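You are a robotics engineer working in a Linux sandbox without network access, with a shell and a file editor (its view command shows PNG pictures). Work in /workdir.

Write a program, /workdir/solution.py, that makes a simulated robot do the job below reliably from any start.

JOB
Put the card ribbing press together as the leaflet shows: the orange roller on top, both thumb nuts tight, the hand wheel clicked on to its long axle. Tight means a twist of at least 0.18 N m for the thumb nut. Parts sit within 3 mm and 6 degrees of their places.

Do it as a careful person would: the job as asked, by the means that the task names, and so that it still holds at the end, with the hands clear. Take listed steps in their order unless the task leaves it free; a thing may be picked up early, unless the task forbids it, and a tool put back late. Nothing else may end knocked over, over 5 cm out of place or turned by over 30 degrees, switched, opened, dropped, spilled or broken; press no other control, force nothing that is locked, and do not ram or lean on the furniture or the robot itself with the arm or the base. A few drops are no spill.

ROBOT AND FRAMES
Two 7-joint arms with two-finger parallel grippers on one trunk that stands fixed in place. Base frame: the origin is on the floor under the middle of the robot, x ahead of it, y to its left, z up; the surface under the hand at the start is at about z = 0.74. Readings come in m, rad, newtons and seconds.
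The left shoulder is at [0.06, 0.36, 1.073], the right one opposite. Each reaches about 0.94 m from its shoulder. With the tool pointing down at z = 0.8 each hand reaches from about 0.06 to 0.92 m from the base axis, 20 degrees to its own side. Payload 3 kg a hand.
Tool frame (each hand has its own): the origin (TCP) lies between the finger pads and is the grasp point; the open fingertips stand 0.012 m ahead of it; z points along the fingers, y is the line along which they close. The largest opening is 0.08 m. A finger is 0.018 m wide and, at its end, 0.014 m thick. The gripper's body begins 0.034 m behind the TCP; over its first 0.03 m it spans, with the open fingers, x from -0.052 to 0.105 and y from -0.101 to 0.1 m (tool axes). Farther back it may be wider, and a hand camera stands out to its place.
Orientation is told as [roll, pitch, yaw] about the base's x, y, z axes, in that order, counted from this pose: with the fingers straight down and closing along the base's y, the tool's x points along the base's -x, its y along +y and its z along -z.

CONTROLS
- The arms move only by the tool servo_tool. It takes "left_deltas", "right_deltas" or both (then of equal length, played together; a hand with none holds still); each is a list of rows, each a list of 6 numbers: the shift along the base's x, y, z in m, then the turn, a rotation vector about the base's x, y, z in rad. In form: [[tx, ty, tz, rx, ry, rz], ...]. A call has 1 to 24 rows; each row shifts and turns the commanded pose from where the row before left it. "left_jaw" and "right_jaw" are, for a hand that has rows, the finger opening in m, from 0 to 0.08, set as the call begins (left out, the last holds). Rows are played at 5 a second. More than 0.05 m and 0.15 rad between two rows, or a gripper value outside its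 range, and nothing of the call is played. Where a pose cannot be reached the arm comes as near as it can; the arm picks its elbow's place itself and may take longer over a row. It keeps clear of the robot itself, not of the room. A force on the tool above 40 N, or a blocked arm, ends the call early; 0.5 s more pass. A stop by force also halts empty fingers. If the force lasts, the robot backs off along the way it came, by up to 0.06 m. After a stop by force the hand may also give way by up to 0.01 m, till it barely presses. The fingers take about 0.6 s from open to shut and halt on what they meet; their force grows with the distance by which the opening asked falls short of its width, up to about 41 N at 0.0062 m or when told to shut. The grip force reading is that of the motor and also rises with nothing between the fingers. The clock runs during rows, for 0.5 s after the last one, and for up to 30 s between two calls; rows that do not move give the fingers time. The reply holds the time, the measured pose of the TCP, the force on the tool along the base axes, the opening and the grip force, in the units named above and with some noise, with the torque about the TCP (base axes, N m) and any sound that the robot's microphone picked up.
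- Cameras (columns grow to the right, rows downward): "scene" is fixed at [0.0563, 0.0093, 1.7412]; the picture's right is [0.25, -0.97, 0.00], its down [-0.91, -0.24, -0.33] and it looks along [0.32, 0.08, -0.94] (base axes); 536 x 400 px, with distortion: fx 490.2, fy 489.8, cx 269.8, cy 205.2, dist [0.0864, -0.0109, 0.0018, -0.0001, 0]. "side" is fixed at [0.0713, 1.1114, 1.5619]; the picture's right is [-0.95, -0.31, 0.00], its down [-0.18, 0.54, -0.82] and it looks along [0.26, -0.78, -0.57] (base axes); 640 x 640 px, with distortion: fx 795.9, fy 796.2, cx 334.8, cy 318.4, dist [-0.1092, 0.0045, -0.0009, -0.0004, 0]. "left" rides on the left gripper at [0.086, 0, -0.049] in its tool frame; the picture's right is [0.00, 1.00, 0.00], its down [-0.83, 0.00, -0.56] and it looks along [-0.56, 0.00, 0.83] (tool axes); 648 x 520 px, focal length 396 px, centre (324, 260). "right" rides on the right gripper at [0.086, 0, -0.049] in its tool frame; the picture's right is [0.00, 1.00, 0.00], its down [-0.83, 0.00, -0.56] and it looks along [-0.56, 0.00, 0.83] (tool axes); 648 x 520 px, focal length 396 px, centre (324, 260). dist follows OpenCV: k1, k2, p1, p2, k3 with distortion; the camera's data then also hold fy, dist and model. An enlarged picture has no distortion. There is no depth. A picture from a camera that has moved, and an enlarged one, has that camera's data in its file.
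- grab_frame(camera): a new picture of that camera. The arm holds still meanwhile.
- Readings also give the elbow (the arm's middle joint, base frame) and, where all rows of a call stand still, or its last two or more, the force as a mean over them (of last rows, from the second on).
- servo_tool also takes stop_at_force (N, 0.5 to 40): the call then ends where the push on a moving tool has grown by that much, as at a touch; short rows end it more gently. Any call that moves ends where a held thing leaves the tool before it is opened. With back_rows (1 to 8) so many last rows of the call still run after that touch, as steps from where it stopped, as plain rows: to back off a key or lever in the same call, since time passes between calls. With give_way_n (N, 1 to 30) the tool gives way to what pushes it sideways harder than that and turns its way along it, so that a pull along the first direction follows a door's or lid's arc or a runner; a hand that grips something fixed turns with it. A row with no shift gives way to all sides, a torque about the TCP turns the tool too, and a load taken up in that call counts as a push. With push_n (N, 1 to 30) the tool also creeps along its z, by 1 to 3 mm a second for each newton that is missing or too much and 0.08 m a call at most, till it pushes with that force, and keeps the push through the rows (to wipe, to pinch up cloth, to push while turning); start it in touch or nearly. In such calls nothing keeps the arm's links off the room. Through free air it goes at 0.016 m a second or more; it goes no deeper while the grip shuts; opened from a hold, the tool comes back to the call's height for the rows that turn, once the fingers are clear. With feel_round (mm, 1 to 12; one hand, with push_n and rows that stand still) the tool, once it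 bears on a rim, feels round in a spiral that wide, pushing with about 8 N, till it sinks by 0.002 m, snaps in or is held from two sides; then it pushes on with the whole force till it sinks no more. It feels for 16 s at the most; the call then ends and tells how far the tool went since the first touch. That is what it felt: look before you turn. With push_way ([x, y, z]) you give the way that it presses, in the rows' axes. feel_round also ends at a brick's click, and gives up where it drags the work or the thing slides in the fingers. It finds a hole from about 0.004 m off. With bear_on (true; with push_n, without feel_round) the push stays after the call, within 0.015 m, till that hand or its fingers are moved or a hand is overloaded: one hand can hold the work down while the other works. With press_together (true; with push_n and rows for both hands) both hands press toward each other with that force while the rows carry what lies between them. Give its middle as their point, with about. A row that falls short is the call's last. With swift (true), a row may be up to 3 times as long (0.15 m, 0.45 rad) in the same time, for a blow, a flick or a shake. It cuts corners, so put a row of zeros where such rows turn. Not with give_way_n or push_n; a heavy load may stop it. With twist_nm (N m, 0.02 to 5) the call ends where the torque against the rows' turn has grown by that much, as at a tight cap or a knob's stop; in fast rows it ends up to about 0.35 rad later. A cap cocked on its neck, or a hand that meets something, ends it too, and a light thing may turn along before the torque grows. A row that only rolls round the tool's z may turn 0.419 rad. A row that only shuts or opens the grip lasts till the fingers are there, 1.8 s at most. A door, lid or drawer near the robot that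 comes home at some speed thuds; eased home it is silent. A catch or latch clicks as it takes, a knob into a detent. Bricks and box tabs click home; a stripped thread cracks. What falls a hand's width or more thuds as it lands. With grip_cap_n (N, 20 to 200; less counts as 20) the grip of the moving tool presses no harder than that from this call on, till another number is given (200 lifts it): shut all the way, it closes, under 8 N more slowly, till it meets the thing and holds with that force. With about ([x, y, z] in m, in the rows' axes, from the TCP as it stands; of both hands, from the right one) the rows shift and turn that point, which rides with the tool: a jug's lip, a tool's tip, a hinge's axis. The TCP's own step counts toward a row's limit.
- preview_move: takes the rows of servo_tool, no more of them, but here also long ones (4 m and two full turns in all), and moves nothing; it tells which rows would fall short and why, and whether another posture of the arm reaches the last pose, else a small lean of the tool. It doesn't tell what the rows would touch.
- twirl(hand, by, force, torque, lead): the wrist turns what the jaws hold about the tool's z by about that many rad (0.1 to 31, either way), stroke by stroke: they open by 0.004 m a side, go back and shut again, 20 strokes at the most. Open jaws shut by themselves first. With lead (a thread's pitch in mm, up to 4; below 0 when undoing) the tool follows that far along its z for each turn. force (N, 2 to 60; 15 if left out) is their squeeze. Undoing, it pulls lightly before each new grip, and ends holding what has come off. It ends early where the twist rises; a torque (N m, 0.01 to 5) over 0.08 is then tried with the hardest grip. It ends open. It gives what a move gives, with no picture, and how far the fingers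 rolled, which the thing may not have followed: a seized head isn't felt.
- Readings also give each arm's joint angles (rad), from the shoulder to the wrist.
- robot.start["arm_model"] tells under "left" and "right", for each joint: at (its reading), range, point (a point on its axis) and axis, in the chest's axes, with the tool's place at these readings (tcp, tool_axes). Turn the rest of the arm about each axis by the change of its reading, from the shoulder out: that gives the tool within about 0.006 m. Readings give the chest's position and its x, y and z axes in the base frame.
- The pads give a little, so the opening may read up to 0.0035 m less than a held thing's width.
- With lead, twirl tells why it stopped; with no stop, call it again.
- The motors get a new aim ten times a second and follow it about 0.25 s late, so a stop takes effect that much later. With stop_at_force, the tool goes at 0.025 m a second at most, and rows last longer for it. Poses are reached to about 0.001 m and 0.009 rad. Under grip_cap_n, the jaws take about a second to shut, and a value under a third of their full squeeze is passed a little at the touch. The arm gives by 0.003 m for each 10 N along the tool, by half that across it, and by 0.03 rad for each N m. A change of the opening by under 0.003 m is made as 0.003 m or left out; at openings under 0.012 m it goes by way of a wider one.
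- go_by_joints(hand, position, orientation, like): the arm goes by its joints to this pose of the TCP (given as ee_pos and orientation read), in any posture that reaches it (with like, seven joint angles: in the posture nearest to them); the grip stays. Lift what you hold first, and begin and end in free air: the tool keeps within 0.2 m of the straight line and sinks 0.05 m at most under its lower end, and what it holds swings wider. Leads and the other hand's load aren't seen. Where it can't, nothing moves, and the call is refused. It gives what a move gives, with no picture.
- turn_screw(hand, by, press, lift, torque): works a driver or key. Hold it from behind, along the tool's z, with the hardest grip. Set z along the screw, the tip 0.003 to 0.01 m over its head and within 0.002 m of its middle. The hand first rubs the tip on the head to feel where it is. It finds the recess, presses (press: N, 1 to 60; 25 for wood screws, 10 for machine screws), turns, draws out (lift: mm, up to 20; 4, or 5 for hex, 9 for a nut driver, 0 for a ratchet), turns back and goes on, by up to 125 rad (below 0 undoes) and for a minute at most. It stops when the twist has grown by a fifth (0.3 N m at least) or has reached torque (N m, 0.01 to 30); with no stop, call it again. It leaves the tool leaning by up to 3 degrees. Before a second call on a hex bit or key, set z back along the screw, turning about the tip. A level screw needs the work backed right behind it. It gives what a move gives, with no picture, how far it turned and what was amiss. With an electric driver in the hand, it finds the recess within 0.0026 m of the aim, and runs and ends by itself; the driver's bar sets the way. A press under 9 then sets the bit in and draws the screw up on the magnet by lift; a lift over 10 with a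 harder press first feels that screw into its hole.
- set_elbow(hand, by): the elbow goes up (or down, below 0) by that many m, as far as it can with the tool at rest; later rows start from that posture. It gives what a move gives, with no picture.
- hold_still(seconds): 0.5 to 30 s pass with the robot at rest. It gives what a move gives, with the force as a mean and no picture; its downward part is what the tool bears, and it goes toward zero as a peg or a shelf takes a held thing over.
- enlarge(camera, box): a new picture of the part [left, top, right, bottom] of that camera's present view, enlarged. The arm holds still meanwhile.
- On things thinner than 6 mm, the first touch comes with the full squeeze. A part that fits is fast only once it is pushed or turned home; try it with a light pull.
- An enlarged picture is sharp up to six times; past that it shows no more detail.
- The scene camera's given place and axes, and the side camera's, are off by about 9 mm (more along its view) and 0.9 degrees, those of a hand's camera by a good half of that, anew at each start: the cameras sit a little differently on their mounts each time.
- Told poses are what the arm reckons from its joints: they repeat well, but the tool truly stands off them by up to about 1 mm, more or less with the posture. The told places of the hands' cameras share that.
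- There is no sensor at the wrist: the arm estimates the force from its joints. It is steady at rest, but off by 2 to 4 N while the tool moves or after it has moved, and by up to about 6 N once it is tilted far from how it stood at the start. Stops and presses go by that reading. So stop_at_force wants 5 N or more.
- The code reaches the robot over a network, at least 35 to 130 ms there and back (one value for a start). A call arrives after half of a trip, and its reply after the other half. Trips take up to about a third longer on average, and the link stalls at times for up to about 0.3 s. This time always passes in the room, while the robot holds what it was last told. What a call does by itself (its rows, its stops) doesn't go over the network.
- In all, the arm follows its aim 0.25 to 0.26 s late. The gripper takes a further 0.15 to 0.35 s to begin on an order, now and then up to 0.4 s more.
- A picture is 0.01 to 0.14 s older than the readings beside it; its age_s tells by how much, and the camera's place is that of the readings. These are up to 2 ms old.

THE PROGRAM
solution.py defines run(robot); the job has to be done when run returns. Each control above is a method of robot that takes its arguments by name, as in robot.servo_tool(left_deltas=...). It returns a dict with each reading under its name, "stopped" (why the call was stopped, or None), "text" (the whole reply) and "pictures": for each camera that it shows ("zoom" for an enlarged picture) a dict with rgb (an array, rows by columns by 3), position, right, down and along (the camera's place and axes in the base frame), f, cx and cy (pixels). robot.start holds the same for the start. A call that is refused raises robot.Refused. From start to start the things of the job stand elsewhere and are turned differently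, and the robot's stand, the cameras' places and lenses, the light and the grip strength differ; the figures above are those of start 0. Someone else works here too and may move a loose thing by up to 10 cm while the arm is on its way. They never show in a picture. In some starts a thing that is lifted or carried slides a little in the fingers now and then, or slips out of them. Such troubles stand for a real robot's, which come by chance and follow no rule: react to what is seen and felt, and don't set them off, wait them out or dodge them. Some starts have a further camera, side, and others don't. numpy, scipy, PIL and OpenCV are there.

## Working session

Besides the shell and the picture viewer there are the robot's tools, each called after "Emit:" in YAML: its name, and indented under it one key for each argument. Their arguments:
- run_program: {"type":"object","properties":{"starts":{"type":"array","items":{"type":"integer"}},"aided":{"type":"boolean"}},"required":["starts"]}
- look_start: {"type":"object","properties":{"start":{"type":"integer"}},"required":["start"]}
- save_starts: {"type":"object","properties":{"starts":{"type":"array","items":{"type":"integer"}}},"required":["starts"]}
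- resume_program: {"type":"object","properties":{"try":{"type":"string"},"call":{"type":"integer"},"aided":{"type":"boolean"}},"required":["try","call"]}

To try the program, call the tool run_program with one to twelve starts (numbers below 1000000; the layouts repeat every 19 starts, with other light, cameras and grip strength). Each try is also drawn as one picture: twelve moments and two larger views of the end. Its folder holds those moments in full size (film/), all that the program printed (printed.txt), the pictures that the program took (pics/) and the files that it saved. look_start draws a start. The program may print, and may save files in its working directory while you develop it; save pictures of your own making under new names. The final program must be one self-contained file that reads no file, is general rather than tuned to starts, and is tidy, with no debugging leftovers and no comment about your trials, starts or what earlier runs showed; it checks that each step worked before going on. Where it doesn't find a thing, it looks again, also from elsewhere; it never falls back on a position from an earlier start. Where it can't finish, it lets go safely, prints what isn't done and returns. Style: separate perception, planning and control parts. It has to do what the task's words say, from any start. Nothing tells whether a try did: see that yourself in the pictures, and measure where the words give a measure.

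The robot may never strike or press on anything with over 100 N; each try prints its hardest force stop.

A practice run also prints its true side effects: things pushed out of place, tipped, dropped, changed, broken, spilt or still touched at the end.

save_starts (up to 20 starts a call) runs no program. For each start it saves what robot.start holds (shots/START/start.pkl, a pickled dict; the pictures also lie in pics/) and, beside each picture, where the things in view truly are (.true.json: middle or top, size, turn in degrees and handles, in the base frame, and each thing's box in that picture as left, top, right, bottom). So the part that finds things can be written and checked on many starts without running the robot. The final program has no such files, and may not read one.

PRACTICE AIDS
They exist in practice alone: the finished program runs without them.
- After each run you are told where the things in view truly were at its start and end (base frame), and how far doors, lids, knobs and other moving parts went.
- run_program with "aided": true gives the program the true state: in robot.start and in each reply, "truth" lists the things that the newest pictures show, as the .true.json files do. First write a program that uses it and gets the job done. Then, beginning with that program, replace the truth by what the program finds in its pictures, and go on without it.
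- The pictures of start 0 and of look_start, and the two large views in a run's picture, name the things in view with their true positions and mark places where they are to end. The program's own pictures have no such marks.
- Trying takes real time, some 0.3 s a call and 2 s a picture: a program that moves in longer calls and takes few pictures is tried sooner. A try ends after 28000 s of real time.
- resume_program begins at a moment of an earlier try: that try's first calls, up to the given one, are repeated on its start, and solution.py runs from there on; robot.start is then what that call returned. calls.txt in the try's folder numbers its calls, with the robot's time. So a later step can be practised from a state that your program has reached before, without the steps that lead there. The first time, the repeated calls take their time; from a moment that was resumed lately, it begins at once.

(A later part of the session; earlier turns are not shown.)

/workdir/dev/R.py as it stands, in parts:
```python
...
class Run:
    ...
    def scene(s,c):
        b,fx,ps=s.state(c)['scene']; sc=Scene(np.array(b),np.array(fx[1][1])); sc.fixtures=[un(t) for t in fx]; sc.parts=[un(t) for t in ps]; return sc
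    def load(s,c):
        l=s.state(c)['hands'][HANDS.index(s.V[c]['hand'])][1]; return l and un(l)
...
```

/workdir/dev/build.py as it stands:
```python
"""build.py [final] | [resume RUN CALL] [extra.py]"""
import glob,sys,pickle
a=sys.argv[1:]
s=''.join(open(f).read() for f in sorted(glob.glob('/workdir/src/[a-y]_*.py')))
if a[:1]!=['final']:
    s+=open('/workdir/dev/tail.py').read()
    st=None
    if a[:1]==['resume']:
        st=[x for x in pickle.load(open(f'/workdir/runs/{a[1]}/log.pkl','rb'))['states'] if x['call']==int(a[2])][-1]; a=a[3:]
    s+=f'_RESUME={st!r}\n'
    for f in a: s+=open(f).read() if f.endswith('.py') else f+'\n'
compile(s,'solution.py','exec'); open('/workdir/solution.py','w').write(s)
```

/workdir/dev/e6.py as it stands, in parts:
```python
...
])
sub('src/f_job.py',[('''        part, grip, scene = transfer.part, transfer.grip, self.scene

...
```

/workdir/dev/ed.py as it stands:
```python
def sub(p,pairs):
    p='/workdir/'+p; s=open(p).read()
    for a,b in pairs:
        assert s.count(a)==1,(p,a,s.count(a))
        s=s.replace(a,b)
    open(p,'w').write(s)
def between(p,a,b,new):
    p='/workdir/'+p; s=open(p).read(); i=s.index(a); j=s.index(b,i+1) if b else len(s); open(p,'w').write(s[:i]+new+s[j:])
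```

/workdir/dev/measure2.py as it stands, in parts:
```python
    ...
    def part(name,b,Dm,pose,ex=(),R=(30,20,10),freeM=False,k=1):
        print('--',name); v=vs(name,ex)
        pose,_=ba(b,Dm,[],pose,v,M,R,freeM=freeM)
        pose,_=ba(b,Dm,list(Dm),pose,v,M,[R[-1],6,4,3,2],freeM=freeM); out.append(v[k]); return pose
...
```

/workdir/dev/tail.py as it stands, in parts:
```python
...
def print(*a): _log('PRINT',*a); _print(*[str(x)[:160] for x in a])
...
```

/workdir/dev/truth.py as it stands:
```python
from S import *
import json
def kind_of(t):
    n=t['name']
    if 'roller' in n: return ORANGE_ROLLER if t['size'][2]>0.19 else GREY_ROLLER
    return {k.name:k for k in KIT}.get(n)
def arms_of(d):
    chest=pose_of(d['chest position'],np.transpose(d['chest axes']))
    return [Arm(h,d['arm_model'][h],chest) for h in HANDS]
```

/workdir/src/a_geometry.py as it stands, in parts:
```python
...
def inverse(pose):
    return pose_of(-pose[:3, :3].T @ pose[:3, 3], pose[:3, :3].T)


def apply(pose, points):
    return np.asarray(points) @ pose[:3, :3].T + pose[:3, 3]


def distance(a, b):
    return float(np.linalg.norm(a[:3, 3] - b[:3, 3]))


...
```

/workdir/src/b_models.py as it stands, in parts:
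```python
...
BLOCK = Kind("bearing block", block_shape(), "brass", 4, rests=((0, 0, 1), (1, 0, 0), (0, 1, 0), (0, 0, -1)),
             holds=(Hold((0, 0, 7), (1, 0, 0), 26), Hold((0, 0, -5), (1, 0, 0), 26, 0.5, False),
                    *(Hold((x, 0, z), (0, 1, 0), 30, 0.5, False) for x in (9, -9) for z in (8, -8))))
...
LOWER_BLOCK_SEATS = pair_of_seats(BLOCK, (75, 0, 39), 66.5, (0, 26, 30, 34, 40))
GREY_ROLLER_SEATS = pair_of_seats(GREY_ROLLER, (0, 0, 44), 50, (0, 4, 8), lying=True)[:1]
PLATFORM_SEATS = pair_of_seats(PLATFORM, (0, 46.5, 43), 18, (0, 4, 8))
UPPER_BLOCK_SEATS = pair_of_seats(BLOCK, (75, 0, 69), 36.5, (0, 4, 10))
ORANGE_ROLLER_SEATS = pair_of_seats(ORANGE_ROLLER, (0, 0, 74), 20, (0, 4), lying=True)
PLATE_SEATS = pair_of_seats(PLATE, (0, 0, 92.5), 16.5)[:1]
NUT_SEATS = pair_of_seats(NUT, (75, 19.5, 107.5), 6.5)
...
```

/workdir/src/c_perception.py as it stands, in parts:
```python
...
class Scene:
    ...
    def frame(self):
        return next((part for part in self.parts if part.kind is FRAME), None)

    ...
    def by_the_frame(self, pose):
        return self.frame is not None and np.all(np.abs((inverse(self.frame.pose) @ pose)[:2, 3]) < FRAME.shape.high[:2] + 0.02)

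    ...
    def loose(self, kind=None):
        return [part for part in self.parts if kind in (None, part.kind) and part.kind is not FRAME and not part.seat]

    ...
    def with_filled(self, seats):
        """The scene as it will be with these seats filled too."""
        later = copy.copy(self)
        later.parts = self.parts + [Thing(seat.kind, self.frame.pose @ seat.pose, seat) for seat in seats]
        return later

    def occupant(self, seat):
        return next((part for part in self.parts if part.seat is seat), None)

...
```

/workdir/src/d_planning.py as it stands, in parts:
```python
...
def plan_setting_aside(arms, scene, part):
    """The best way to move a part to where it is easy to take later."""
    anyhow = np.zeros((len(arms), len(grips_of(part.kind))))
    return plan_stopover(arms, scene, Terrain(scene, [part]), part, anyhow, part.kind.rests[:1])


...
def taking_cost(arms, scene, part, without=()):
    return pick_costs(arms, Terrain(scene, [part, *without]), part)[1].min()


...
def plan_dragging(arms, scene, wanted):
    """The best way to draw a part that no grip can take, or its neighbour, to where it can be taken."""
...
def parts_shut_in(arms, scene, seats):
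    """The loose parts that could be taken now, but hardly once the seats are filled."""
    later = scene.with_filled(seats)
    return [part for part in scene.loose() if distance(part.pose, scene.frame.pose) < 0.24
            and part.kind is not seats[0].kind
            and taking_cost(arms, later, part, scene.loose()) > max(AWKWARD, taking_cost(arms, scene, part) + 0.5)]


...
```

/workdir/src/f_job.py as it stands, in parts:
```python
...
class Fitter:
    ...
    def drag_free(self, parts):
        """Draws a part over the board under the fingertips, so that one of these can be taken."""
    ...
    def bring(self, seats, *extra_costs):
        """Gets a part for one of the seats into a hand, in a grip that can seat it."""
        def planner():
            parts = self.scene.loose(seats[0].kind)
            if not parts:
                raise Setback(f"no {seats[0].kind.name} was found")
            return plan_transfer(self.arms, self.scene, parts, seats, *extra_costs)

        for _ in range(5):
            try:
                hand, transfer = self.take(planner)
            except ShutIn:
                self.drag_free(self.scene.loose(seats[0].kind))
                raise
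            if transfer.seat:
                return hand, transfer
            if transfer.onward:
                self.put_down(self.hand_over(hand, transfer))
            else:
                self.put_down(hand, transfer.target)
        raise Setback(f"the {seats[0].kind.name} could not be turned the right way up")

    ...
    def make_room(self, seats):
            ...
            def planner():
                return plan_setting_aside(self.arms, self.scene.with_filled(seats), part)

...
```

View /workdir/runs/035_start114/film.png

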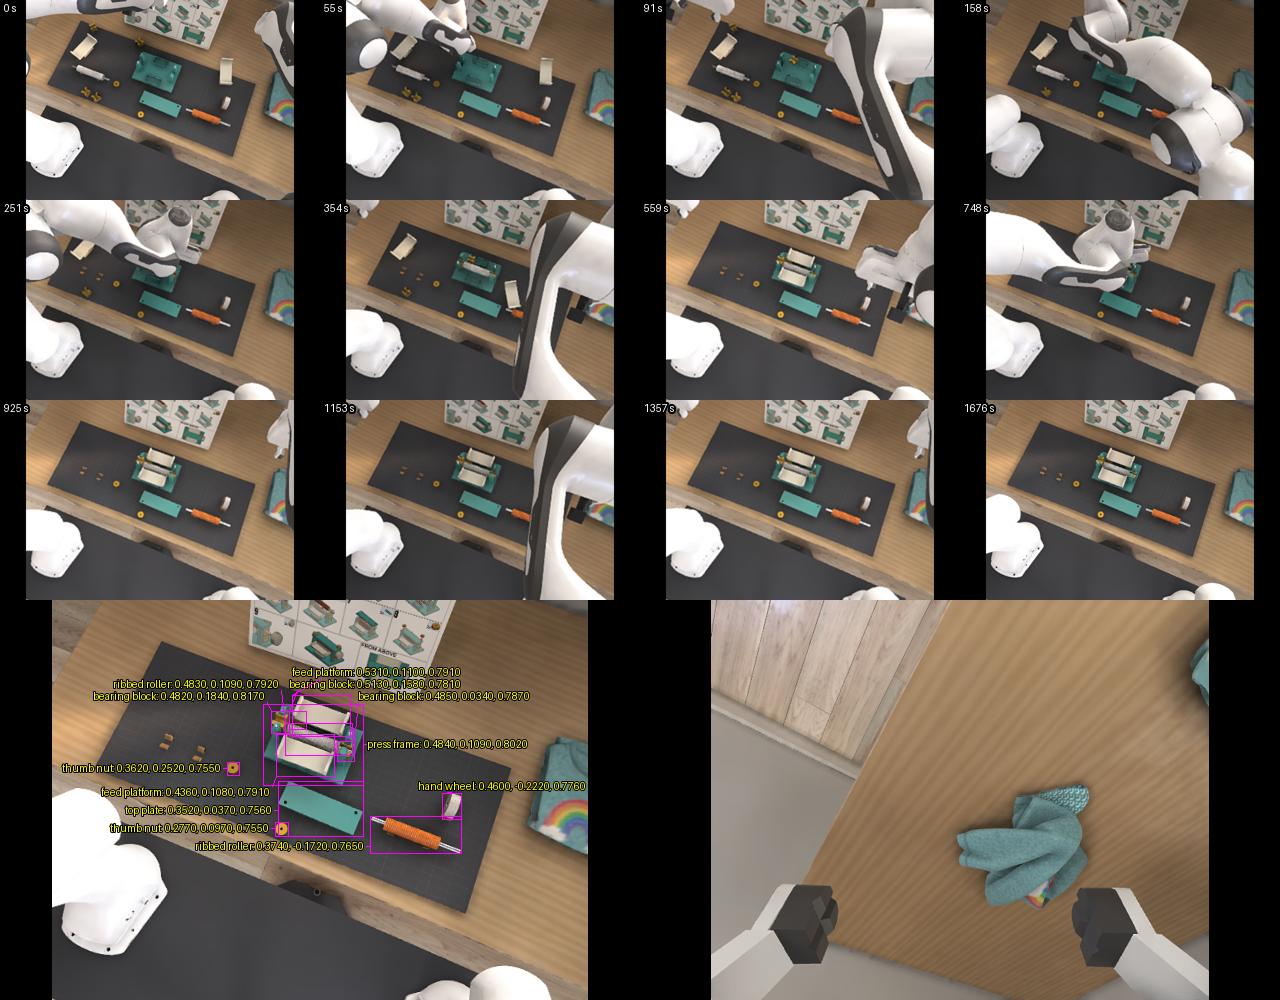

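```bash
cd /workdir && sed -n 1,440p src/d_planning.py
```

```text
# ======================================================================================
# Planning
# ======================================================================================

STEEPEST_TOOL = 77 * DEG
FINGER_ROOM = 5 * MM
HOVER = 0.07
STAND_OFF = 0.12
STOPOVER_COST = 2.0
AWKWARD = 3.5
WRIST_BALL = lathe([(0, -90), (45, -80), (75, -50), (90, 0)], sides=24)


class Arm:
    """The kinematics of one arm. All methods work on many poses at once."""

    EASY_POSTURE = np.array([0, 0.3, 0, 2.0, 0, 0.85, 0])

    def __init__(self, name, model, chest):
        self.name = name
        self.zero = np.array(model["at"])
        self.points = apply(chest, model["point"])
        self.axes = unit(model["axis"]) @ chest[:3, :3].T
        self.tool = chest @ pose_of(model["tcp"], Rotation.from_matrix(model["tool_axes"]).as_matrix().T)
        self.low, self.high = np.array(model["range"]).T + [[0.12], [-0.12]]
        self.low[3] = 0.7  # a straighter elbow has no reach left to give
        self.low[5] = 0.05  # a straight wrist may flip over
        self.roll_sense = np.sign(self.axes[6] @ self.tool[:3, 2])
        self.far_shoulder = self.points[0] * (1, -1, 1)
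        self.shunned = []  # poses that the arm has failed to reach

    def forward(self, joints):
        """The tool's poses, and a point on each joint's axis with the axis."""
        moved = np.tile(np.eye(4), (len(joints), 1, 1))
        points, axes = [], []
        for point, axis, by in zip(self.points, self.axes, (joints - self.zero).T):
            points.append(moved[:, :3, :3] @ point + moved[:, :3, 3])
            axes.append(moved[:, :3, :3] @ axis)
            twist = np.zeros((4, 4))
            twist[:3, :3], twist[:3, 3] = np.cross(np.eye(3), axis), np.cross(point, axis)
            by = by[:, None, None]
            moved = moved @ (np.eye(4) + np.sin(by) * twist + (1 - np.cos(by)) * (twist @ twist))
        return moved @ self.tool, np.stack(points, axis=1), np.stack(axes, axis=1)

    def solve(self, poses):
        """Joint angles for the poses, with the elbow near the upright plane, and which poses they reach."""
        joints = np.tile(self.EASY_POSTURE, (len(poses), 1))
        wrist = poses[:, :3, 3] - 0.2 * poses[:, :3, 2] - self.points[0]
        bearing = np.arctan2(wrist[:, 1], wrist[:, 0])
        yaw = np.arctan2(-poses[:, 0, 1] - poses[:, 1, 0], poses[:, 1, 1] - poses[:, 0, 0])
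        joints[:, 0] = bearing * np.sign(self.axes[0, 2])
        joints[:, 6] = (bearing - yaw) * self.roll_sense
        leaning = np.array([0, 0, 4, 0, 1, 0, 0]) * 1e-5
        for damping in np.geomspace(0.03, 1e-4, 14):
            tools, points, axes = self.forward(joints)
            slopes = np.concatenate([np.cross(axes, tools[:, None, :3, 3] - points), 0.3 * axes], axis=2)
            errors = np.c_[poses[:, :3, 3] - tools[:, :3, 3],
                           0.15 * np.cross(tools[:, :3, :3], poses[:, :3, :3], axis=1).sum(axis=2)]
            steps = np.linalg.solve(slopes @ slopes.transpose(0, 2, 1) + np.diag(leaning + damping),
                                    slopes @ errors[..., None] - (leaning * joints)[..., None])[..., 0]
            joints += steps / np.maximum(np.abs(steps).max(axis=1, keepdims=True) / 0.5, 1)
        middle = (self.low[6] + self.high[6]) / 2
        joints[:, 6] = (joints[:, 6] - middle + np.pi) % (2 * np.pi) + middle - np.pi
        return joints, np.linalg.norm(errors, axis=1) < 1.5 * MM

    def strain(self, poses, terrain):
        """How awkward each pose is for the arm: nothing when easy, infinite when out of reach."""
        joints, reached = self.solve(poses)
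        spare = np.minimum(joints - self.low, self.high - joints)
        cost = np.sum(np.clip(1 - spare / 0.4, 0, 1) ** 2, axis=1) + 0.3 * joints[:, 2] ** 2 + 0.1 * joints[:, 4] ** 2
        wrists = np.tile(np.eye(4), (len(poses), 1, 1))
        wrists[:, :3, 3] = self.forward(joints)[1][:, 5]
        elbow_room = np.linalg.norm([wrists[:, :3, 3], poses[:, :3, 3] - 0.21 * poses[:, :3, 2]] - self.far_shoulder,
                                    axis=2).min(axis=0) - 0.255
        cost += np.clip(1 - elbow_room / 0.055, 0, 1)
        for shunned in self.shunned:
            cost += 4 * (np.linalg.norm((poses - shunned)[:, :3] * (0.1, 0.1, 0.1, 1), axis=(1, 2)) < 0.09)
        reached &= (spare.min(axis=1) > 0) & (elbow_room > 0) & (terrain.headroom(WRIST_BALL, wrists, 9 * MM) > 0)
        return np.where(reached, cost + 0.02 * joints[:, 6] ** 2, np.inf)

    def spine(self, pose):
        """Points along the middle of the arm, from the elbow to the flange."""
        points = self.forward(self.solve(pose[None])[0])[1][0]
        corners = [points[3], points[5], apply(pose, (0, 0, -0.24)), apply(pose, (0, 0, -0.13))]
        return np.vstack([np.linspace(a, b, 8) for a, b in zip(corners, corners[1:])])


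class Terrain:
    """How high things stand over each spot of the table."""

    CELL = 1.5 * MM
    COARSE_CELL = 10 * CELL
    CORNER = np.array([0.0, -0.9])

    def __init__(self, scene, without=()):
        self.floor, self.failed_grips = scene.floor, scene.failed_grips
        unexplored = scene.floor + 0.04
        self.heights = np.full((800, 1200), unexplored, np.float32)
        rim = box((-200, 200), (-455, 455), (0,))
        self._paint(apply(scene.board, rim), scene.floor - BOARD_THICKNESS)
        for part in scene.parts:
            self._paint(part.position + lathe([(part.kind.shape.radius / MM + 50, 0)]), scene.floor - BOARD_THICKNESS)
        solids = [apply(thing.pose, solid.corners) for thing in scene.fixtures + scene.parts
                  if thing not in without for solid in thing.kind.shape.solids]
        for corners in sorted(solids, key=lambda corners: corners[:, 2].max()):
            self._paint(corners, corners[:, 2].max())
        self._grown = {}

    def _paint(self, corners, height):
        cells = np.round(((corners[:, :2] - self.CORNER) / self.CELL - 0.5)[:, ::-1] * 16).astype(np.int32)
        cv2.fillConvexPoly(self.heights, cv2.convexHull(cells), float(height), shift=4)

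    def headroom(self, points, poses, berth=CELL):
        """For each pose, how far the points stay above all that lies within the berth of them."""
        size = 2 * round(berth / self.CELL) + 1
        if size not in self._grown:
            self._grown[size] = cv2.dilate(self.heights, cv2.getStructuringElement(cv2.MORPH_ELLIPSE, (size, size)))
        heights, room = self._grown[size], [np.zeros(0)]
        for start in range(0, len(poses), 100):
            some = np.float32(poses[start:start + 100])
            x, y, z = (some[:, :3, :3] @ np.float32(points.T) + some[:, :3, 3:]).transpose(1, 0, 2)
            i, j = (np.clip((a - corner) / self.CELL, 0, count - 1).astype(int)
                    for a, corner, count in zip((x, y), self.CORNER, heights.shape))
            room.append((z - heights[i, j]).min(axis=1))
        return np.concatenate(room)

    def open_space(self):
        """Three coarse maps: how far it is to anything but bare board, to a tall thing, and to the board's edge."""
        above = self.heights - self.floor
        return [cv2.distanceTransform(np.uint8(~mask), cv2.DIST_L2, 5)[::10, ::10] * self.CELL
                for mask in (np.abs(above) > MM, above > 0.045, above < -MM)]


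# ---------- Choosing a hand and a grip

@dataclass(eq=False)
class Grip:
    hold: Hold
    tool: np.ndarray  # in the part's axes
    cost: float = 0.0

    @property
    def opening(self):
        return self.hold.width * MM + 2 * FINGER_ROOM


@dataclass
class Transfer:
    """A part's way from one pose to another in one grip."""
    cost: float
    arm: Arm = None
    part: Thing = None
    grip: Grip = None
    source: np.ndarray = None
    target: np.ndarray = None
    seat: Seat = None  # None if the part is only put down, to be taken anew
    slide: float = 0.0
    onward: "Transfer" = None  # how the other hand takes the part over at the target, if it does


def cheapest(transfers):
    return min(transfers, key=lambda transfer: transfer.cost, default=Transfer(np.inf))


def meets_hand(points, tool, opening, margin):
    """Whether any of the points lies within the margin of the hand."""
    points, boxes = apply(inverse(tool), points)[:, None], hand_boxes(opening)
    return np.all((points > boxes[:, 0] - margin) & (points < boxes[:, 1] + margin), axis=2).any()


@lru_cache(maxsize=None)
def grips_of(kind, holds=None):
    """Every grip in which the hand does not run into the part itself."""
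    grips = []
    depths = ((PAD_MIDDLE, 0.0), (PAD_MIDDLE + 4 * MM, 0.9))
    for hold, side, lean, (depth, cost) in itertools.product(holds or kind.holds, (1, -1), range(0, 360, 15), depths):
        y = side * np.array(hold.axis, float)
        z = turn(*(lean * DEG * y))[:3, 2]
        grip = Grip(hold, pose_of(np.multiply(hold.point, MM) - depth * z, np.c_[np.cross(y, z), y, z]),
                    hold.cost + cost)
        if not meets_hand(kind.cloud, grip.tool, (hold.width + 4) * MM, 0.3 * MM):
            grips.append(grip)
    return grips


def grip_costs(arms, terrain, poses, grips, berths=((1.5 * MM, np.inf), (4.5 * MM, 0.6), (9 * MM, 0.2))):
    """What it costs to hold a part: a table by arm, pose of the part and grip."""
    tools = np.array(poses)[:, None] @ np.array([grip.tool for grip in grips])
    lean, slant = np.arccos(np.clip(-tools[..., 2, 2], -1, 1)), np.abs(tools[..., 2, 1])
    costs = np.where((lean < STEEPEST_TOOL) & (slant < 0.55), 1.5 * lean ** 2 + 3 * slant ** 2, np.inf)
    openings = np.array([grip.opening for grip in grips])
    for opening in set(openings):
        for berth, cost in berths:
            which = np.isfinite(costs) & (openings == opening)
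            costs[which] += np.where(terrain.headroom(hand_points(opening), tools[which], berth) < MM, cost, 0)
    costs = np.array([costs] * len(arms))
    for (arm, table), height in itertools.product(zip(arms, costs), (0, HOVER)):
        which = np.isfinite(table)
        table[which] += arm.strain(raised(tools[which], height), terrain) / 2
    return costs


def fit_for_seating(kind, grip):
    """The wheel needs a hand that leans away from the press; a nut, an upright hand."""
    if kind is WHEEL:
        return -0.75 < grip.tool[2, 2] < -0.2 and grip.tool[2, 0] > 0
    return grip.hold.for_seating and (kind is not NUT or grip.tool[2, 2] < -0.99)


def seat_costs(arms, terrain, frame, seats):
    """Where a part may be let go, as (pose, seat, slide), and the table of costs for these."""
    grips = grips_of(seats[0].kind)
    targets = [(raised(like, slide * MM), seat, slide * MM)
               for seat in seats for slide in seat.slides for like in seat.kind.likes(frame @ seat.pose)]
    costs = grip_costs(arms, terrain, [pose for pose, _, _ in targets], grips)
    costs += [[3 * slide / seat.depth] for _, seat, slide in targets]
    return targets, costs + [0 if fit_for_seating(seats[0].kind, grip) else np.inf for grip in grips]


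def pick_costs(arms, terrain, part):
    """The poses that the part may be taken to have, and the table of costs for taking it up."""
    sources, grips = part.kind.likes(part.pose), grips_of(part.kind)
    costs = grip_costs(arms, terrain, sources, grips) + [grip.cost for grip in grips]
    for failed in terrain.failed_grips:
        tools = inverse(failed) @ np.array(sources)[:, None] @ np.array([grip.tool for grip in grips])
        costs += 3 * ((np.linalg.norm(tools[..., :3, 3], axis=-1) < 8 * MM) & (tools[..., 2, 2] > np.cos(20 * DEG))
                      & (np.abs(tools[..., 1, 1]) > np.cos(20 * DEG)))
    return sources, costs


def best_transfer(arms, terrain, part, targets, leaving):
    """The best way to bring the part to one of the targets, given the costs of leaving it there."""
    sources, taking = pick_costs(arms, terrain, part)
    total = taking.min(axis=1) + leaving.min(axis=1, initial=np.inf)
    a, g = np.unravel_index(total.argmin(), total.shape)
    if not np.isfinite(total[a, g]):
        return Transfer(np.inf)
    return Transfer(total[a, g], arms[a], part, grips_of(part.kind)[g], sources[taking[a, :, g].argmin()],
                    *targets[leaving[a, :, g].argmin()])


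def free_spots(terrain, kind, count):
    """Places on the board with room for a part, roomiest and handiest for both arms first."""
    room, elbow_room, _ = terrain.open_space()
    enough = room > 0.5 * kind.shape.radius + 0.01
    places = terrain.CORNER + np.argwhere(enough) * terrain.COARSE_CELL
    merit = (np.minimum(room[enough], 0.1) + np.minimum(elbow_room[enough], 0.12)
             - 0.2 * np.linalg.norm(places - (0.5, 0), axis=1))
    spots = []
    for place in places[np.argsort(-merit)]:
        if len(spots) < count and all(np.linalg.norm(place - spot) > 0.06 for spot in spots):
            spots.append(place)
    return spots


def resting_poses(terrain, kind, rests):
    """Poses at which a part can be put down on the board with one of these sides up."""
    poses = []
    for spot, rest in itertools.product(free_spots(terrain, kind, 8), rests):
        lying = swing(unit(rest), UP)
        height = terrain.floor - (kind.shape.corners @ lying[2, :3]).min()
        yaws = range(0, 360, 45) if abs(rest[2]) < 1 else [0] if kind.round else range(0, 180, 30)
        poses += [shift(*spot, height) @ turn(z=yaw * DEG) @ lying for yaw in yaws]
    return [pose for pose, room in zip(poses, terrain.headroom(kind.cloud, poses, 9 * MM)) if room > -MM]


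def plan_stopover(arms, scene, terrain, part, seating, rests):
    """The best way to put a part down so that it can be seated after one or two new grips."""
    kind, grips = part.kind, grips_of(part.kind)
    places = resting_poses(terrain, kind, rests)
    if not places:
        return Transfer(np.inf)
    poses = [like for place in places for like in kind.likes(place)]
    holding = grip_costs(arms, terrain, poses, grips).reshape(len(arms), len(places), -1, len(grips))
    onward = seating
    for _ in range(2):
        from_here = (holding + onward[:, None, None] + [grip.cost for grip in grips]).min(axis=(0, 2, 3))
        leaving = holding + STOPOVER_COST + from_here[:, None, None]
        onward = np.minimum(seating, leaving.min(axis=(1, 2)))
    return best_transfer(arms, terrain, part, [(pose,) for pose in poses], leaving.reshape(len(arms), -1, len(grips)))


def plan_setting_aside(arms, scene, part):
    """The best way to move a part to where it is easy to take later."""
    anyhow = np.zeros((len(arms), len(grips_of(part.kind))))
    return plan_stopover(arms, scene, Terrain(scene, [part]), part, anyhow, part.kind.rests[:1])


def has_room(scene, tool, opening):
    return Terrain(scene).headroom(hand_points(opening), [tool], 0)[0] > MM


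def can_place(arm, scene, grip, pose):
    return np.isfinite(grip_costs([arm], Terrain(scene), [pose], [grip], berths=((0, np.inf),))).all()


def plan_putting_down(arm, scene, kind, grip, tool):
    """Where on the board to lay a part that the tool holds in this grip: flat if it can be, else as it hangs."""
    terrain, hanging = Terrain(scene), tool @ inverse(grip.tool)
    for rests in (kind.rests[:1], kind.rests, [-grip.tool[:3, 2]]):
        poses = [like for place in resting_poses(terrain, kind, rests) for like in kind.likes(place)]
        costs = grip_costs([arm], terrain, raised(np.array(poses), 3 * MM), [grip]).ravel() if poses else []
        if np.isfinite(costs).any():
            return poses[np.argmin(costs)]
    return raised(hanging, -terrain.headroom(kind.cloud, [hanging])[0])


def taking_cost(arms, scene, part, without=()):
    return pick_costs(arms, Terrain(scene, [part, *without]), part)[1].min()


def hovering_costs(arm, terrain, tools):
    """What it costs to have the hand at each of these poses in free air, and to draw it back from there."""
    costs = np.where(terrain.headroom(hand_points(WIDEST_OPENING)[::7], tools, 0.03) > 0.02, 0, np.inf)
    for back in (0, STAND_OFF):
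        which = np.isfinite(costs)
        costs[which] += arm.strain(tools[which] @ shift(z=-back), terrain) / 2
    return costs


def plan_handover(arms, scene, part):
    """The best way to turn over a part that lies upside down: one hand passes it to the other, which faces it."""
    kind, terrain = part.kind, Terrain(scene, [part])
    sources, taking = pick_costs(arms, terrain, part)
    a, s, g = np.unravel_index(taking.argmin(), taking.shape)
    grip, plans = grips_of(kind)[g], []
    tools = np.array([shift(*spot, scene.floor + height) @ turn(z=yaw * DEG) @ turn(x=np.pi / 2) @ turn(z=roll * DEG)
                      for spot in free_spots(terrain, kind, 8) for height in (0.12, 0.17, 0.23)
                      for yaw in (-30, 0, 30, 150, 180, 210) for roll in range(0, 360, 30)])
    giving = taking[a, s, g] + hovering_costs(arms[a], terrain, tools) + 10 * (tools[:, 2, 3] - scene.floor)
    meetings, giving = tools[np.isfinite(giving)] @ inverse(grip.tool), giving[np.isfinite(giving)]
    for like, second in itertools.product(kind.likes(np.eye(4)), grips_of(kind) if len(meetings) else ()):
        tool = like @ second.tool
        if (second.hold.for_seating and tool[:3, 2] @ kind.rests[0] < -0.99 and tool[:3, 2] @ grip.tool[:3, 2] < -0.85
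                and not meets_hand(apply(tool, hand_points(second.hold.width * MM)), grip.tool, grip.hold.width * MM, 2.5 * MM)):
            costs = giving + second.cost + hovering_costs(arms[1 - a], terrain, meetings @ tool)
            meeting = meetings[costs.argmin()]
            plans.append(Transfer(costs.min(), arms[a], part, grip, sources[s], meeting,
                                  onward=Transfer(0, arms[1 - a], part, second, meeting @ like)))
    return cheapest(plans)


def plan_transfer(arms, scene, parts, seats, extra_costs=np.zeros((1, 1))):
    """The next move toward filling one of the seats with one of the parts.

    What lies on a part is set aside first. A part goes straight to its seat if that is easy, else by a stopover
    or by the other hand. Failing that, a neighbour makes room.
    """
    best = cheapest(plan_setting_aside(arms, scene, other) for part in parts for other in scene.lying_on(part))
    if np.isfinite(best.cost):
        return best
    targets, seating = seat_costs(arms, Terrain(scene, parts), scene.frame.pose, seats)
    seating = seating + extra_costs[:, None]
    terrains = {part: Terrain(scene, [part]) for part in parts}
    best = cheapest(best_transfer(arms, terrains[part], part, targets, seating) for part in parts)
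    sides = seats[0].kind.rests
    for rests, bearable in ((sides[:1], AWKWARD), (sides, 100)):
        if best.cost > bearable:
            best = cheapest([best] + [plan_stopover(arms, scene, terrains[part], part, seating.min(axis=1), rests)
                                      for part in parts])
    if not np.isfinite(best.cost):
        best = cheapest(plan_handover(arms, scene, part) for part in parts)
    if np.isfinite(best.cost):
        return best
    return cheapest(plan_setting_aside(arms, scene, other) for part in parts for other in scene.loose()
                    if other.is_near(part, 0.12)
                    and taking_cost(arms, scene, part, [other]) < taking_cost(arms, scene, part) - 1)


def pressing_grips(part):
    """Ways to set the fingertips on top of a part as it lies; they straddle one that could roll."""
    points = apply(part.pose, part.kind.cloud)
    top = points[np.linalg.norm(points[:, :2] - part.position[:2], axis=1) < 0.012, 2].max()
    tip = inverse(part.pose) @ shift(*part.position[:2], top)
    hold = Hold(tuple(tip[:3, 3] / MM), tuple(tip[:3, 1]), 0)
    tools = [tip @ turn(z=yaw * DEG) @ turn(y=lean * DEG) @ POINTING_DOWN @ shift(z=-FINGERTIP)
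             for yaw in range(0, 360, 15) for lean in (0, 15, -15, 30, -30)]
    return [Grip(hold, tool) for tool in tools if not part.kind.round or abs(tool[2, 1]) < 0.3]


def plan_dragging(arms, scene, wanted):
    """The best way to draw a part that no grip can take, or its neighbour, to where it can be taken."""
    plans = []
    for part in [wanted] + [part for part in scene.loose() if part.is_near(wanted, 0.02)]:
        terrain, grips = Terrain(scene, [part]), pressing_grips(part)
        for length, bearing in itertools.product((0.02, 0.04, 0.07), range(0, 360, 30)):
            way = length * turn(z=bearing * DEG)[:3, 0]
            poses = [shift(*share * way) @ part.pose for share in (0, 0.35, 0.7, 1, 1.3)]
            if (terrain.headroom(part.kind.cloud, poses[1:]).min() < -4 * MM
                    or not scene.on_table(apply(poses[-1], part.kind.cloud)).all()):
                continue
            costs = grip_costs(arms, terrain, poses[:-1], grips).mean(axis=1)
            a, g = np.unravel_index(costs.argmin(), costs.shape)
            if np.isfinite(costs[a, g]):
                later, moved = copy.copy(scene), Thing(part.kind, poses[-2])
                later.parts = [moved if other is part else other for other in scene.parts]
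                if part is wanted:  # if no drag frees it, one that leads away from the frame is a beginning
                    then = min(taking_cost(arms, later, moved), 20 + 1 / distance(moved.pose, scene.frame.pose))
                else:
                    then = taking_cost(arms, later, wanted)
                plans.append(Transfer(costs[a, g] + 5 * length + part.kind.round + then, arms[a], part, grips[g],
                                      part.pose, moved.pose))
    return cheapest(plans)


def parts_shut_in(arms, scene, seats):
    """The loose parts that could be taken now, but hardly once the seats are filled."""
    later = scene.with_filled(seats)
    return [part for part in scene.loose() if distance(part.pose, scene.frame.pose) < 0.24
            and part.kind is not seats[0].kind
            and taking_cost(arms, later, part, scene.loose()) > max(AWKWARD, taking_cost(arms, scene, part) + 0.5)]


# ---------- Both hands at the frame, for the wheel

BRACING_HOLDS = tuple(Hold((x, 0, 4.5), (0, 1, 0), 56) for x in (-45, -25, 0))


def plan_brace(arm, scene, seat, other_arm, other_tool, least_gap=0.0):
    """How to hold the press by its top plate while the other hand pushes the wheel on to this seat."""
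    grips = grips_of(PLATE, BRACING_HOLDS)
    plate = scene.frame.pose @ turn(z=np.pi * (seat.pose[0, 3] < 0)) @ PLATE_SEATS[0].pose
    costs = grip_costs([arm], Terrain(scene), [plate], grips)[0, 0]
    other_spine = other_arm.spine(other_tool)
    other_hand = cKDTree(apply(other_tool, hand_points(WIDEST_OPENING)))
    for g in np.flatnonzero(np.isfinite(costs)):
        tool = plate @ grips[g].tool
        between_arms = cdist(arm.spine(tool), other_spine).min() - 0.16
        between_hands = other_hand.query(apply(tool, hand_points(grips[g].opening)[::5]))[0].min()
        gap = min(between_arms, between_hands)
        costs[g] += grips[g].cost + (30 * max(0.09 - gap, 0) if gap > least_gap else np.inf)
    g = costs.argmin()
    return Transfer(costs[g], arm, scene.frame, grips[g], plate)


def bracing_costs(arms, scene, seat):
    """What it costs the other arm to hold the press: a table by the arm and the grip that push the wheel on."""
    finished = scene.with_filled(PLATFORM_SEATS + PLATE_SEATS + NUT_SEATS)
```

```bash
cd /workdir/dev && cat R.py; cat t_case.py | head -40
```

```text
from truth import *
SEATS=LOWER_BLOCK_SEATS+GREY_ROLLER_SEATS+PLATFORM_SEATS+UPPER_BLOCK_SEATS+ORANGE_ROLLER_SEATS+PLATE_SEATS+NUT_SEATS+WHEEL_SEATS
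KINDS=list(KIT)+[BOARD,LEAFLET_SPACE,ROLLER_CRADLE,WHEEL_CRADLE]
def un(t): return Thing(KINDS[t[0]],np.array(t[1]),None if t[2] is None else SEATS[t[2]])
class Run:
    def __init__(s,name):
        s.name=name; s.L=pickle.load(open(f'/workdir/runs/{name}/log.pkl','rb')); s.V={v['call']:v for v in s.L['views']}
        fs=[f for f in sorted(glob.glob(f'/workdir/runs/{name}/pics/*.png'),key=lambda f:int(os.path.basename(f).split('_')[0]))]
        cs=[i+1 for i,c in enumerate(s.L['calls']) if c[3]]; s.files=dict(zip(cs[::-1],fs[::-1]))
        s.arms=[Arm(h,s.L['model'][h],shift(z=1.073)) for h in HANDS]
    def pic(s,c): return dict(s.L['calls'][c-1][3][0],rgb=cv2.imread(s.files[c])[:,:,::-1].copy())
    def view(s,c):
        v=s.V[c]; return View(s.pic(c),v['pose'],[(FINGER,v['tool']@p) for p in finger_poses(v['opening'])])
    def state(s,c): return [x for x in s.L['states'] if x['call']==c][-1]
    def scene(s,c):
        b,fx,ps=s.state(c)['scene']; sc=Scene(np.array(b),np.array(fx[1][1])); sc.fixtures=[un(t) for t in fx]; sc.parts=[un(t) for t in ps]; return sc
    def load(s,c):
        l=s.state(c)['hands'][HANDS.index(s.V[c]['hand'])][1]; return l and un(l)
    def truth(s,c): return s.L['calls'][c-1][2].get('truth')
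"""t_case.py RUN closecall plancall kind : identify again offline, then plan"""
from R import *
def case(name,cs,pc,want):
    r=Run(name); sc=r.scene(pc); new=[]
    for c,nm in cs:
        kind=[k for k in KIT if nm in k.name][0]; close=r.view(c); w=max(k for k in r.V if k<c and r.V[k]['hand']==r.V[c]['hand'] and r.L['calls'][k-1][0]=='grab_frame'); wide=r.view(w)
        old=min(sc.loose(kind),key=lambda p:np.linalg.norm(close.project(p.position)-close.size/2)); sc.parts.remove(old)
        known=[p for p in sc.parts if p.seat or p.kind is FRAME or p in new]; bodies=[p.body for p in known]
        mask=colour_masks(wide)[kind.colour]&~wide.silhouette([p.body for p in known if p.kind.colour==kind.colour],2,among=bodies)
        patch=max((b[1] for b in blobs(wide,mask,sc)),key=lambda m:(m&wide.silhouette([old.body])).sum()); region=cv2.morphologyEx(np.uint8(patch),cv2.MORPH_CLOSE,np.ones((15,15),np.uint8))
        t0=time.time(); k,f=identify([kind],close,carry_over(mask,wide,close),carry_over(region,wide,close),sc,[b for b in bodies if close.silhouette([b]).any()])
        mid=apply(f.pose,(kind.shape.low+kind.shape.high)/2); T=min([t for t in r.truth(c) if t['name'].split()[-1]==kind.name.split()[-1]],key=lambda t:np.linalg.norm(mid-t['centre']))
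        print(name[-3:],nm,round(f.match,2),(mid-T['centre'])*1000,round(tilt(f.pose)/DEG),T['tilt'],round(time.time()-t0),'s'); new.append(Thing(kind,f.pose)); sc.parts.append(new[-1])
    kind=[k for k in KIT if want in k.name][0]; seats=[s for s in SEATS if s.kind is kind and not sc.occupant(s)][:2]
    t0=time.time(); t=plan_transfer(r.arms,sc,sc.loose(kind),seats); how='seat' if t.seat else 'aside'
    if not np.isfinite(t.cost): t=cheapest(plan_dragging(r.arms,sc,p) for p in sc.loose(kind)); how='drag'
    print('   ->',round(t.cost,1),how,t.part and (t.part.kind.name,np.round(t.grip.hold.point),(t.target-t.source)[:2,3]*1000),round(time.time()-t0),'s')
    return r,sc
if __name__=='__main__':
    case('021_start100',[(135,'grey')],149,'grey'); case('021_start101',[(401,'orange'),(402,'platf')],414,'platf'); case('021_start102',[(364,'orange'),(366,'platf')],374,'platf')
    case('021_start106',[(378,'platf')],392,'platf'); case('021_start107',[(168,'grey')],183,'grey')
```

```bash
cd /workdir && sed -n 641,720p src/c_perception.py; grep -n "def find_parts" -A48 src/c_perception.py; grep -n "class Thing" -A32 src/*.py | cut -d- -f3-
```

```text
    def beyond_board(self, point):
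        return (np.abs(apply(inverse(self.board), point)[:2]) - BOARD_HALF).max()

    def on_table(self, points):
        """Which points lie over the open table, where a part could be."""
        local, by_leaflet = apply(inverse(self.board), points), apply(inverse(self.leaflet), points)
        return ((local[..., 0] > -0.207) & (local[..., 0] < 0.42) & (np.abs(local[..., 1]) < 0.62)
                & ((by_leaflet[..., 0] < -0.005) | (np.abs(by_leaflet[..., 1]) > 0.22)))

    def by_the_frame(self, pose):
        return self.frame is not None and np.all(np.abs((inverse(self.frame.pose) @ pose)[:2, 3]) < FRAME.shape.high[:2] + 0.02)

    def ledges(self, eye, spot):
        """The height, if any, at which a part that shows from the eye toward this spot would lie on the press."""
        points = spot + np.outer(np.arange(0.11, 0.005, -0.002), (eye - spot) / (eye[2] - spot[2])) - 0.015 * UP
        inside = np.zeros(len(points), bool)
        for part in self.parts:
            if part.seat or part.kind is FRAME:
                inside |= part.kind.shape.gap(apply(inverse(part.pose), points)) < 0
        return points[inside, 2][:1].tolist()

    def loose(self, kind=None):
        return [part for part in self.parts if kind in (None, part.kind) and part.kind is not FRAME and not part.seat]

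    def lying_on(self, part):
        """The loose parts that would be lifted with this one."""
        lifted = np.vstack([apply(raised(part.pose, by * MM), part.kind.cloud) for by in (7, 14, 21)])
        return [other for other in self.loose() if other.is_near(part, 0)
                and other.kind.shape.gap(apply(inverse(other.pose), lifted)).min() < -2 * MM]

    def with_filled(self, seats):
        """The scene as it will be with these seats filled too."""
        later = copy.copy(self)
        later.parts = self.parts + [Thing(seat.kind, self.frame.pose @ seat.pose, seat) for seat in seats]
        return later

    def occupant(self, seat):
        return next((part for part in self.parts if part.seat is seat), None)

    def missing(self):
        return [kind for kind in KIT for _ in range(kind.count - sum(part.kind is kind for part in self.parts))]

    def fill_up(self, doubtful):
        """Takes the best of the doubtful finds for the parts that are still missing."""
        for _, thing in sorted(doubtful, key=lambda find: -find[0]):
            if thing.kind in self.missing() and all(distance(thing.pose, part.pose) > 0.02 for part in self.parts):
                self.parts.append(thing)

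    def around(self, thing):
        """The bodies of the other parts that could hide some of this one."""
        return [part.body for part in self.parts if part.is_near(thing, 0.05)]

    def follow_frame(self, found):
        """Moves the frame to a fit if that is convincing, and tells whether it is. A long move needs more proof."""
        if found.edges < 40 or found.match < np.interp(distance(found.pose, self.frame.pose), (2 * MM, 0.01), (0.32, 0.5)):
            return False
        self.frame.pose = found.pose
        for part in self.built_in:
            part.pose = found.pose @ part.seat.pose
        return True

    def arrivals(self, seats, share):
        """The loose parts that have no more than this share of their way into a free seat left, with the seats."""
        for seat in seats:
            for part in self.loose(seat.kind):
                at = inverse(self.frame.pose) @ part.pose
                gap = np.clip((at - seat.pose)[:3, 3] @ seat.way_out, 0, share * seat.depth)
                if (not self.occupant(seat) and distance(at, shift(*gap * seat.way_out) @ seat.pose) < 4 * MM
                        and part.kind.turned(at, seat.pose) < 8 * DEG):
                    yield part, seat

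    def note_seated(self, part, seat):
        part.seat, part.pose = seat, self.frame.pose @ seat.pose

    def note_cradles(self):
        """The rollers and the wheel come in cradles, which stay where they are."""
        self.fixtures += [Thing(CRADLES[part.kind], part.kind.likes(part.pose)[0])
                          for part in self.parts if part.kind in CRADLES]
472:def find_parts(wide, enlarge, scene):
473-    """Adds to the scene those of its missing parts that a wide view shows, and gives the doubtful finds.
474-
475-    enlarge(pixels) gives a close view of a piece of the wide one.
476-    """
477-    masks, doubtful = colour_masks(wide), []
478-    for colour in ("teal", "orange", "white", "brass"):
479-        dismissed = np.zeros_like(masks[colour])
480-        while any(kind.colour == colour for kind in scene.missing()):
481-            bodies = [part.body for part in scene.parts]
482-            alike = [part.body for part in scene.parts if part.kind.colour == colour]
483-            mask = masks[colour] & ~wide.silhouette(alike, 2, among=bodies)
484-            patches = blobs(wide, mask & ~dismissed, scene)
485-            if not patches:
486-                break
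487-            area, patch = patches[0]
488-            kinds = [kind for kind in KIT if kind in scene.missing() and kind.colour == colour
489-                     and 0.25 * kind.least_area < area < 4 * kind.most_area]
490-            if kinds:
491-                pixels = np.argwhere(patch)[:, ::-1]
492-                middle = pixels.mean(axis=0)
493-                has_axles = GREY_ROLLER in kinds or ORANGE_ROLLER in kinds
494-                close = enlarge(middle + (pixels - middle) * (1.7 if has_axles else 1))
495-                region = cv2.morphologyEx(np.uint8(patch), cv2.MORPH_CLOSE, np.ones((15, 15), np.uint8))
496-                kind, found = identify(kinds, close, carry_over(mask, wide, close), carry_over(region, wide, close),
497-                                       scene, [body for body in bodies if close.silhouette([body]).any()])
498-                match = found.match * scene.on_table(found.pose[:3, 3])
499-                if match > kind.good_match:
500-                    scene.parts.append(Thing(kind, found.pose))
501-                    continue
502-                if match > 0.72 * kind.good_match:
503-                    doubtful.append((match, Thing(kind, found.pose)))
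504-            dismissed |= patch
505-    return doubtful
506-
507-
508-# ---------- Keeping track of known things
509-
510-def shortlist(shape, pose, guesses, step, view, others=()):
511-    """The few of many guesses, step apart round the pose, that suit the picture's edges best."""
512-    index = visible_edges(shape, pose, view, others)
513-    if len(index) == 0:
514-        return []
515-    index = index[::len(index) // 80 + 1]
516-    zoom = min(1.0, 2 / (step * view.scale_at(apply(pose, shape.points[index].mean(axis=0)))))
517-    maps = edge_maps(cv2.resize(view.image, None, fx=zoom, fy=zoom, interpolation=cv2.INTER_AREA))
518-    scores = []
519-    for some in np.array_split(guesses, len(guesses) // 2000 + 1):
520-        a, b = (view.project(points @ some[:, :3, :3].transpose(0, 2, 1) + some[:, None, :3, 3])
src/b_models.py:240:class Thing:
    kind: Kind
    pose: np.ndarray
    seat: Seat = None  # once it is built in

    @property
    def position(self):
        return self.pose[:3, 3]

    @property
    def body(self):
        return self.kind.shape, self.pose

    def is_near(self, other, gap):
        """Whether it could come within this gap of another thing, were they turned toward each other."""
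        return other is not self and distance(self.pose, other.pose) < self.kind.shape.radius + other.kind.shape.radius + gap
```

```bash
cd /workdir/dev && cat > t_room.py <<'E'
from R import *
r=Run('035_start114')
for c,seats in ((68,LOWER_BLOCK_SEATS),(86,LOWER_BLOCK_SEATS),(105,GREY_ROLLER_SEATS),(122,PLATFORM_SEATS),(215,PLATFORM_SEATS),(238,PLATFORM_SEATS)):
    sc=r.scene(c); p=min(sc.loose(BLOCK),key=lambda p:distance(p.pose,sc.frame.pose)); seats=[s for s in seats if not sc.occupant(s)]
    t=plan_setting_aside(r.arms,sc,p); d=plan_dragging(r.arms,sc,p)
    print(c,np.round(apply(inverse(sc.frame.pose),p.position)*1000),np.round((inverse(sc.frame.pose)@p.pose)[:3,0],2),'now',taking_cost(r.arms,sc,p),'later',taking_cost(r.arms,sc.with_filled(seats),p,sc.loose()),'aside',t.cost,'drag',d.cost,[x.kind.name for x in parts_shut_in(r.arms,sc,seats)])
E
python t_room.py
```

```text
68 [ 25. -35.  35.] [ 0.96 -0.28 -0.01] now 0.565821657438893 later 0.565821657438893 aside 2.571974420768984 drag 0.2972023825103781 []
86 [ 25. -35.  35.] [ 0.96 -0.28 -0.01] now 0.6378411914577029 later 0.6378411914577029 aside 2.760633888527056 drag 0.3104436885618056 []
105 [ 26. -34.  34.] [ 0.96 -0.28 -0.01] now 0.6378411914577029 later inf aside 2.760633888527056 drag 0.3104436885618056 ['bearing block']
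122 [ 26. -34.  35.] [ 0.96 -0.28 -0.01] now inf later inf aside inf drag 0.39895816480133933 []
215 [ 38. -29.  40.] [ 1.    0.02 -0.05] now inf later inf aside inf drag 0.42025781206010077 []
238 [ 38. -29.  40.] [ 1.    0.01 -0.05] now inf later inf aside inf drag inf []
```

```bash
cd /workdir/dev && python - <<'E'
from ed import *
sub('src/f_job.py',[
("plan_setting_aside(self.arms, self.scene.with_filled(seats), part)","plan_setting_aside(self.arms, self.scene, part)"),
("            parts = self.scene.loose(seats[0].kind)\n","            parts = self.scene.next_to_take(seats[0].kind)\n"),
("self.drag_free(self.scene.loose(seats[0].kind))","self.drag_free(self.scene.next_to_take(seats[0].kind))"),
])
sub('src/c_perception.py',[
("    def lying_on(self, part):\n",'''    def next_to_take(self, kind):
        """The loose parts to choose from. One that has come to lie on the frame must go before it is shut in."""
        return [part for part in self.loose(kind) if self.by_the_frame(part.pose)] or self.loose(kind)

    def lying_on(self, part):
'''),
])
E
cat > t_near.py <<'E'
from R import *
seen=set()
for d in sorted(glob.glob('/workdir/runs/03[012]*')):
    n=os.path.basename(d); lay=int(n.split('start')[1])%19
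    if lay in seen: continue
    seen.add(lay); r=Run(n)
    c=next(x['call'] for x in r.L['states'] if x['scene'] and len(x['scene'][2])>=13); sc=r.scene(c)
    out=[]; s2=sc
    for seats in (LOWER_BLOCK_SEATS,GREY_ROLLER_SEATS,PLATFORM_SEATS,UPPER_BLOCK_SEATS,ORANGE_ROLLER_SEATS,PLATE_SEATS,NUT_SEATS):
        out+=[(seats[0].kind.name,p.kind.name) for p in parts_shut_in(r.arms,s2,seats)]; s2=s2.with_filled(seats)
    print(lay,[p.kind.name for p in sc.loose() if sc.by_the_frame(p.pose)],out,flush=True)
E
cd /workdir; python dev/build.py; cd dev; timeout 500 python t_near.py; cat x_steps.py
```

```text
7 [] []
10 [] []
11 [] []
12 [] []
13 [] []
14 [] []
15 [] [('feed platform', 'top plate')]
16 [] []
17 [] []
0 [] []
1 [] []
2 [] []
18 [] [('top plate', 'bearing block')]
5 [] []
6 [] []
8 [] []
9 [] []
3 [] []
4 [] []
def _EXPERIMENT(robot):
    f=Fitter(robot); f.free_hands(); f.look_again()
    for _ in range(_N): f.persist(f.fit_next_part,f.look_again)
```

```bash
cd /workdir && sed -n 100,108p runs/035_start114/calls.txt | cut -c1-100; python dev/build.py resume 035_start114 105 'def _EXPERIMENT(robot): f=Fitter(robot); [f.persist(f.fit_next_part,f.look_again) for _ in range(2)]'
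```

```text
100 161.2 s servo_tool
101 161.3 s grab_frame
102 166.6 s servo_tool
103 167.6 s servo_tool
104 169.6 s servo_tool
105 169.6 s grab_frame
106 178.5 s servo_tool
107 178.6 s grab_frame
108 180.0 s servo_tool
```

Emit:
resume_program:
  try: "035_start114"
  call: 105

```text
start 114: the program ran to its end; ended at 308 s after 58 calls; force stops 0; side effects: none; picture: runs/036_start114/film.png
truly, at the start (base frame, m): press frame middle [0.484, 0.109, 0.802], turned -89.0 degrees; bearing block middle [0.569, 0.462, 0.763], turned 138.0 degrees; bearing block middle [0.277, 0.354, 0.763], turned 74.0 degrees; bearing block middle [0.582, 0.236, 0.763], turned -116.0 degrees; bearing block middle [0.272, 0.304, 0.763], turned 58.0 degrees; ribbed roller middle [0.364, 0.377, 0.765], turned 0.0 degrees; ribbed roller middle [0.374, -0.172, 0.765], turned 6.0 degrees; feed platform middle [0.456, 0.443, 0.777], turned -16.0 degrees; feed platform middle [0.587, -0.173, 0.777], turned 17.0 degrees; top plate middle [0.352, 0.037, 0.756], turned 89.0 degrees; thumb nut middle [0.362, 0.251, 0.755], turned 39.0 degrees; thumb nut middle [0.277, 0.097, 0.755], turned -108.0 degrees; hand wheel middle [0.46, -0.222, 0.776], turned -92.0 degrees; ribbing press leaflet middle [0.765, 0.145, 0.873], turned -87.0 degrees; black project board middle [0.424, 0.108, 0.751], turned -89.0 degrees; folded teal t-shirt middle [0.596, -0.482, 0.771], turned -89.0 degrees
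truly, at the end (base frame, m): press frame middle [0.484, 0.109, 0.802], turned -89.0 degrees; bearing block middle [0.486, 0.034, 0.787], turned 91.0 degrees; bearing block middle [0.277, 0.354, 0.763], turned 74.0 degrees; bearing block middle [0.556, -0.06, 0.763], turned -90.0 degrees; bearing block middle [0.483, 0.184, 0.787], turned 91.0 degrees; ribbed roller middle [0.485, 0.11, 0.792], turned -179.0 degrees; ribbed roller middle [0.374, -0.172, 0.765], turned 6.0 degrees; feed platform middle [0.456, 0.443, 0.777], turned -16.0 degrees; feed platform middle [0.531, 0.11, 0.791], turned 91.0 degrees; top plate middle [0.352, 0.037, 0.756], turned 89.0 degrees; thumb nut middle [0.362, 0.251, 0.755], turned 39.0 degrees; thumb nut middle [0.277, 0.097, 0.755], turned -108.0 degrees; hand wheel middle [0.46, -0.222, 0.776], turned -102.0 degrees; black project board middle [0.424, 0.108, 0.751], turned -89.0 degrees; ribbing press leaflet middle [0.765, 0.145, 0.873], turned -87.0 degrees
```

```bash
cd /workdir && python - <<'E'
import pickle,glob,numpy as np
for d in sorted(glob.glob('/workdir/runs/035_start11[567]')):
    C=pickle.load(open(d+'/log.pkl','rb'))['calls']
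    T=[(c[2][c[1]['hand']+'_joint angles'][6],np.linalg.norm(c[2][c[1]['hand']+'_wrist_force']),c[2]['fingers rolled'],c[2]['stopped']) for c in C if c[0]=='twirl']
    print(d[-3:],len(T),'j7 max',max(t[0] for t in T),'F max',round(max(t[1] for t in T),1),[round(t[2],1) for t in T if t[3]],max(c[2].get('left_grasp_force',0) for c in C))
E
python dev/build.py
```

```text
115 24 j7 max 0.757 F max 2.8 [1.1] 44.7
116 24 j7 max -0.213 F max 2.7 [1.5] 44.5
117 25 j7 max 0.74 F max 5.2 [1.9, 0.6, 0.0] 30.7
```

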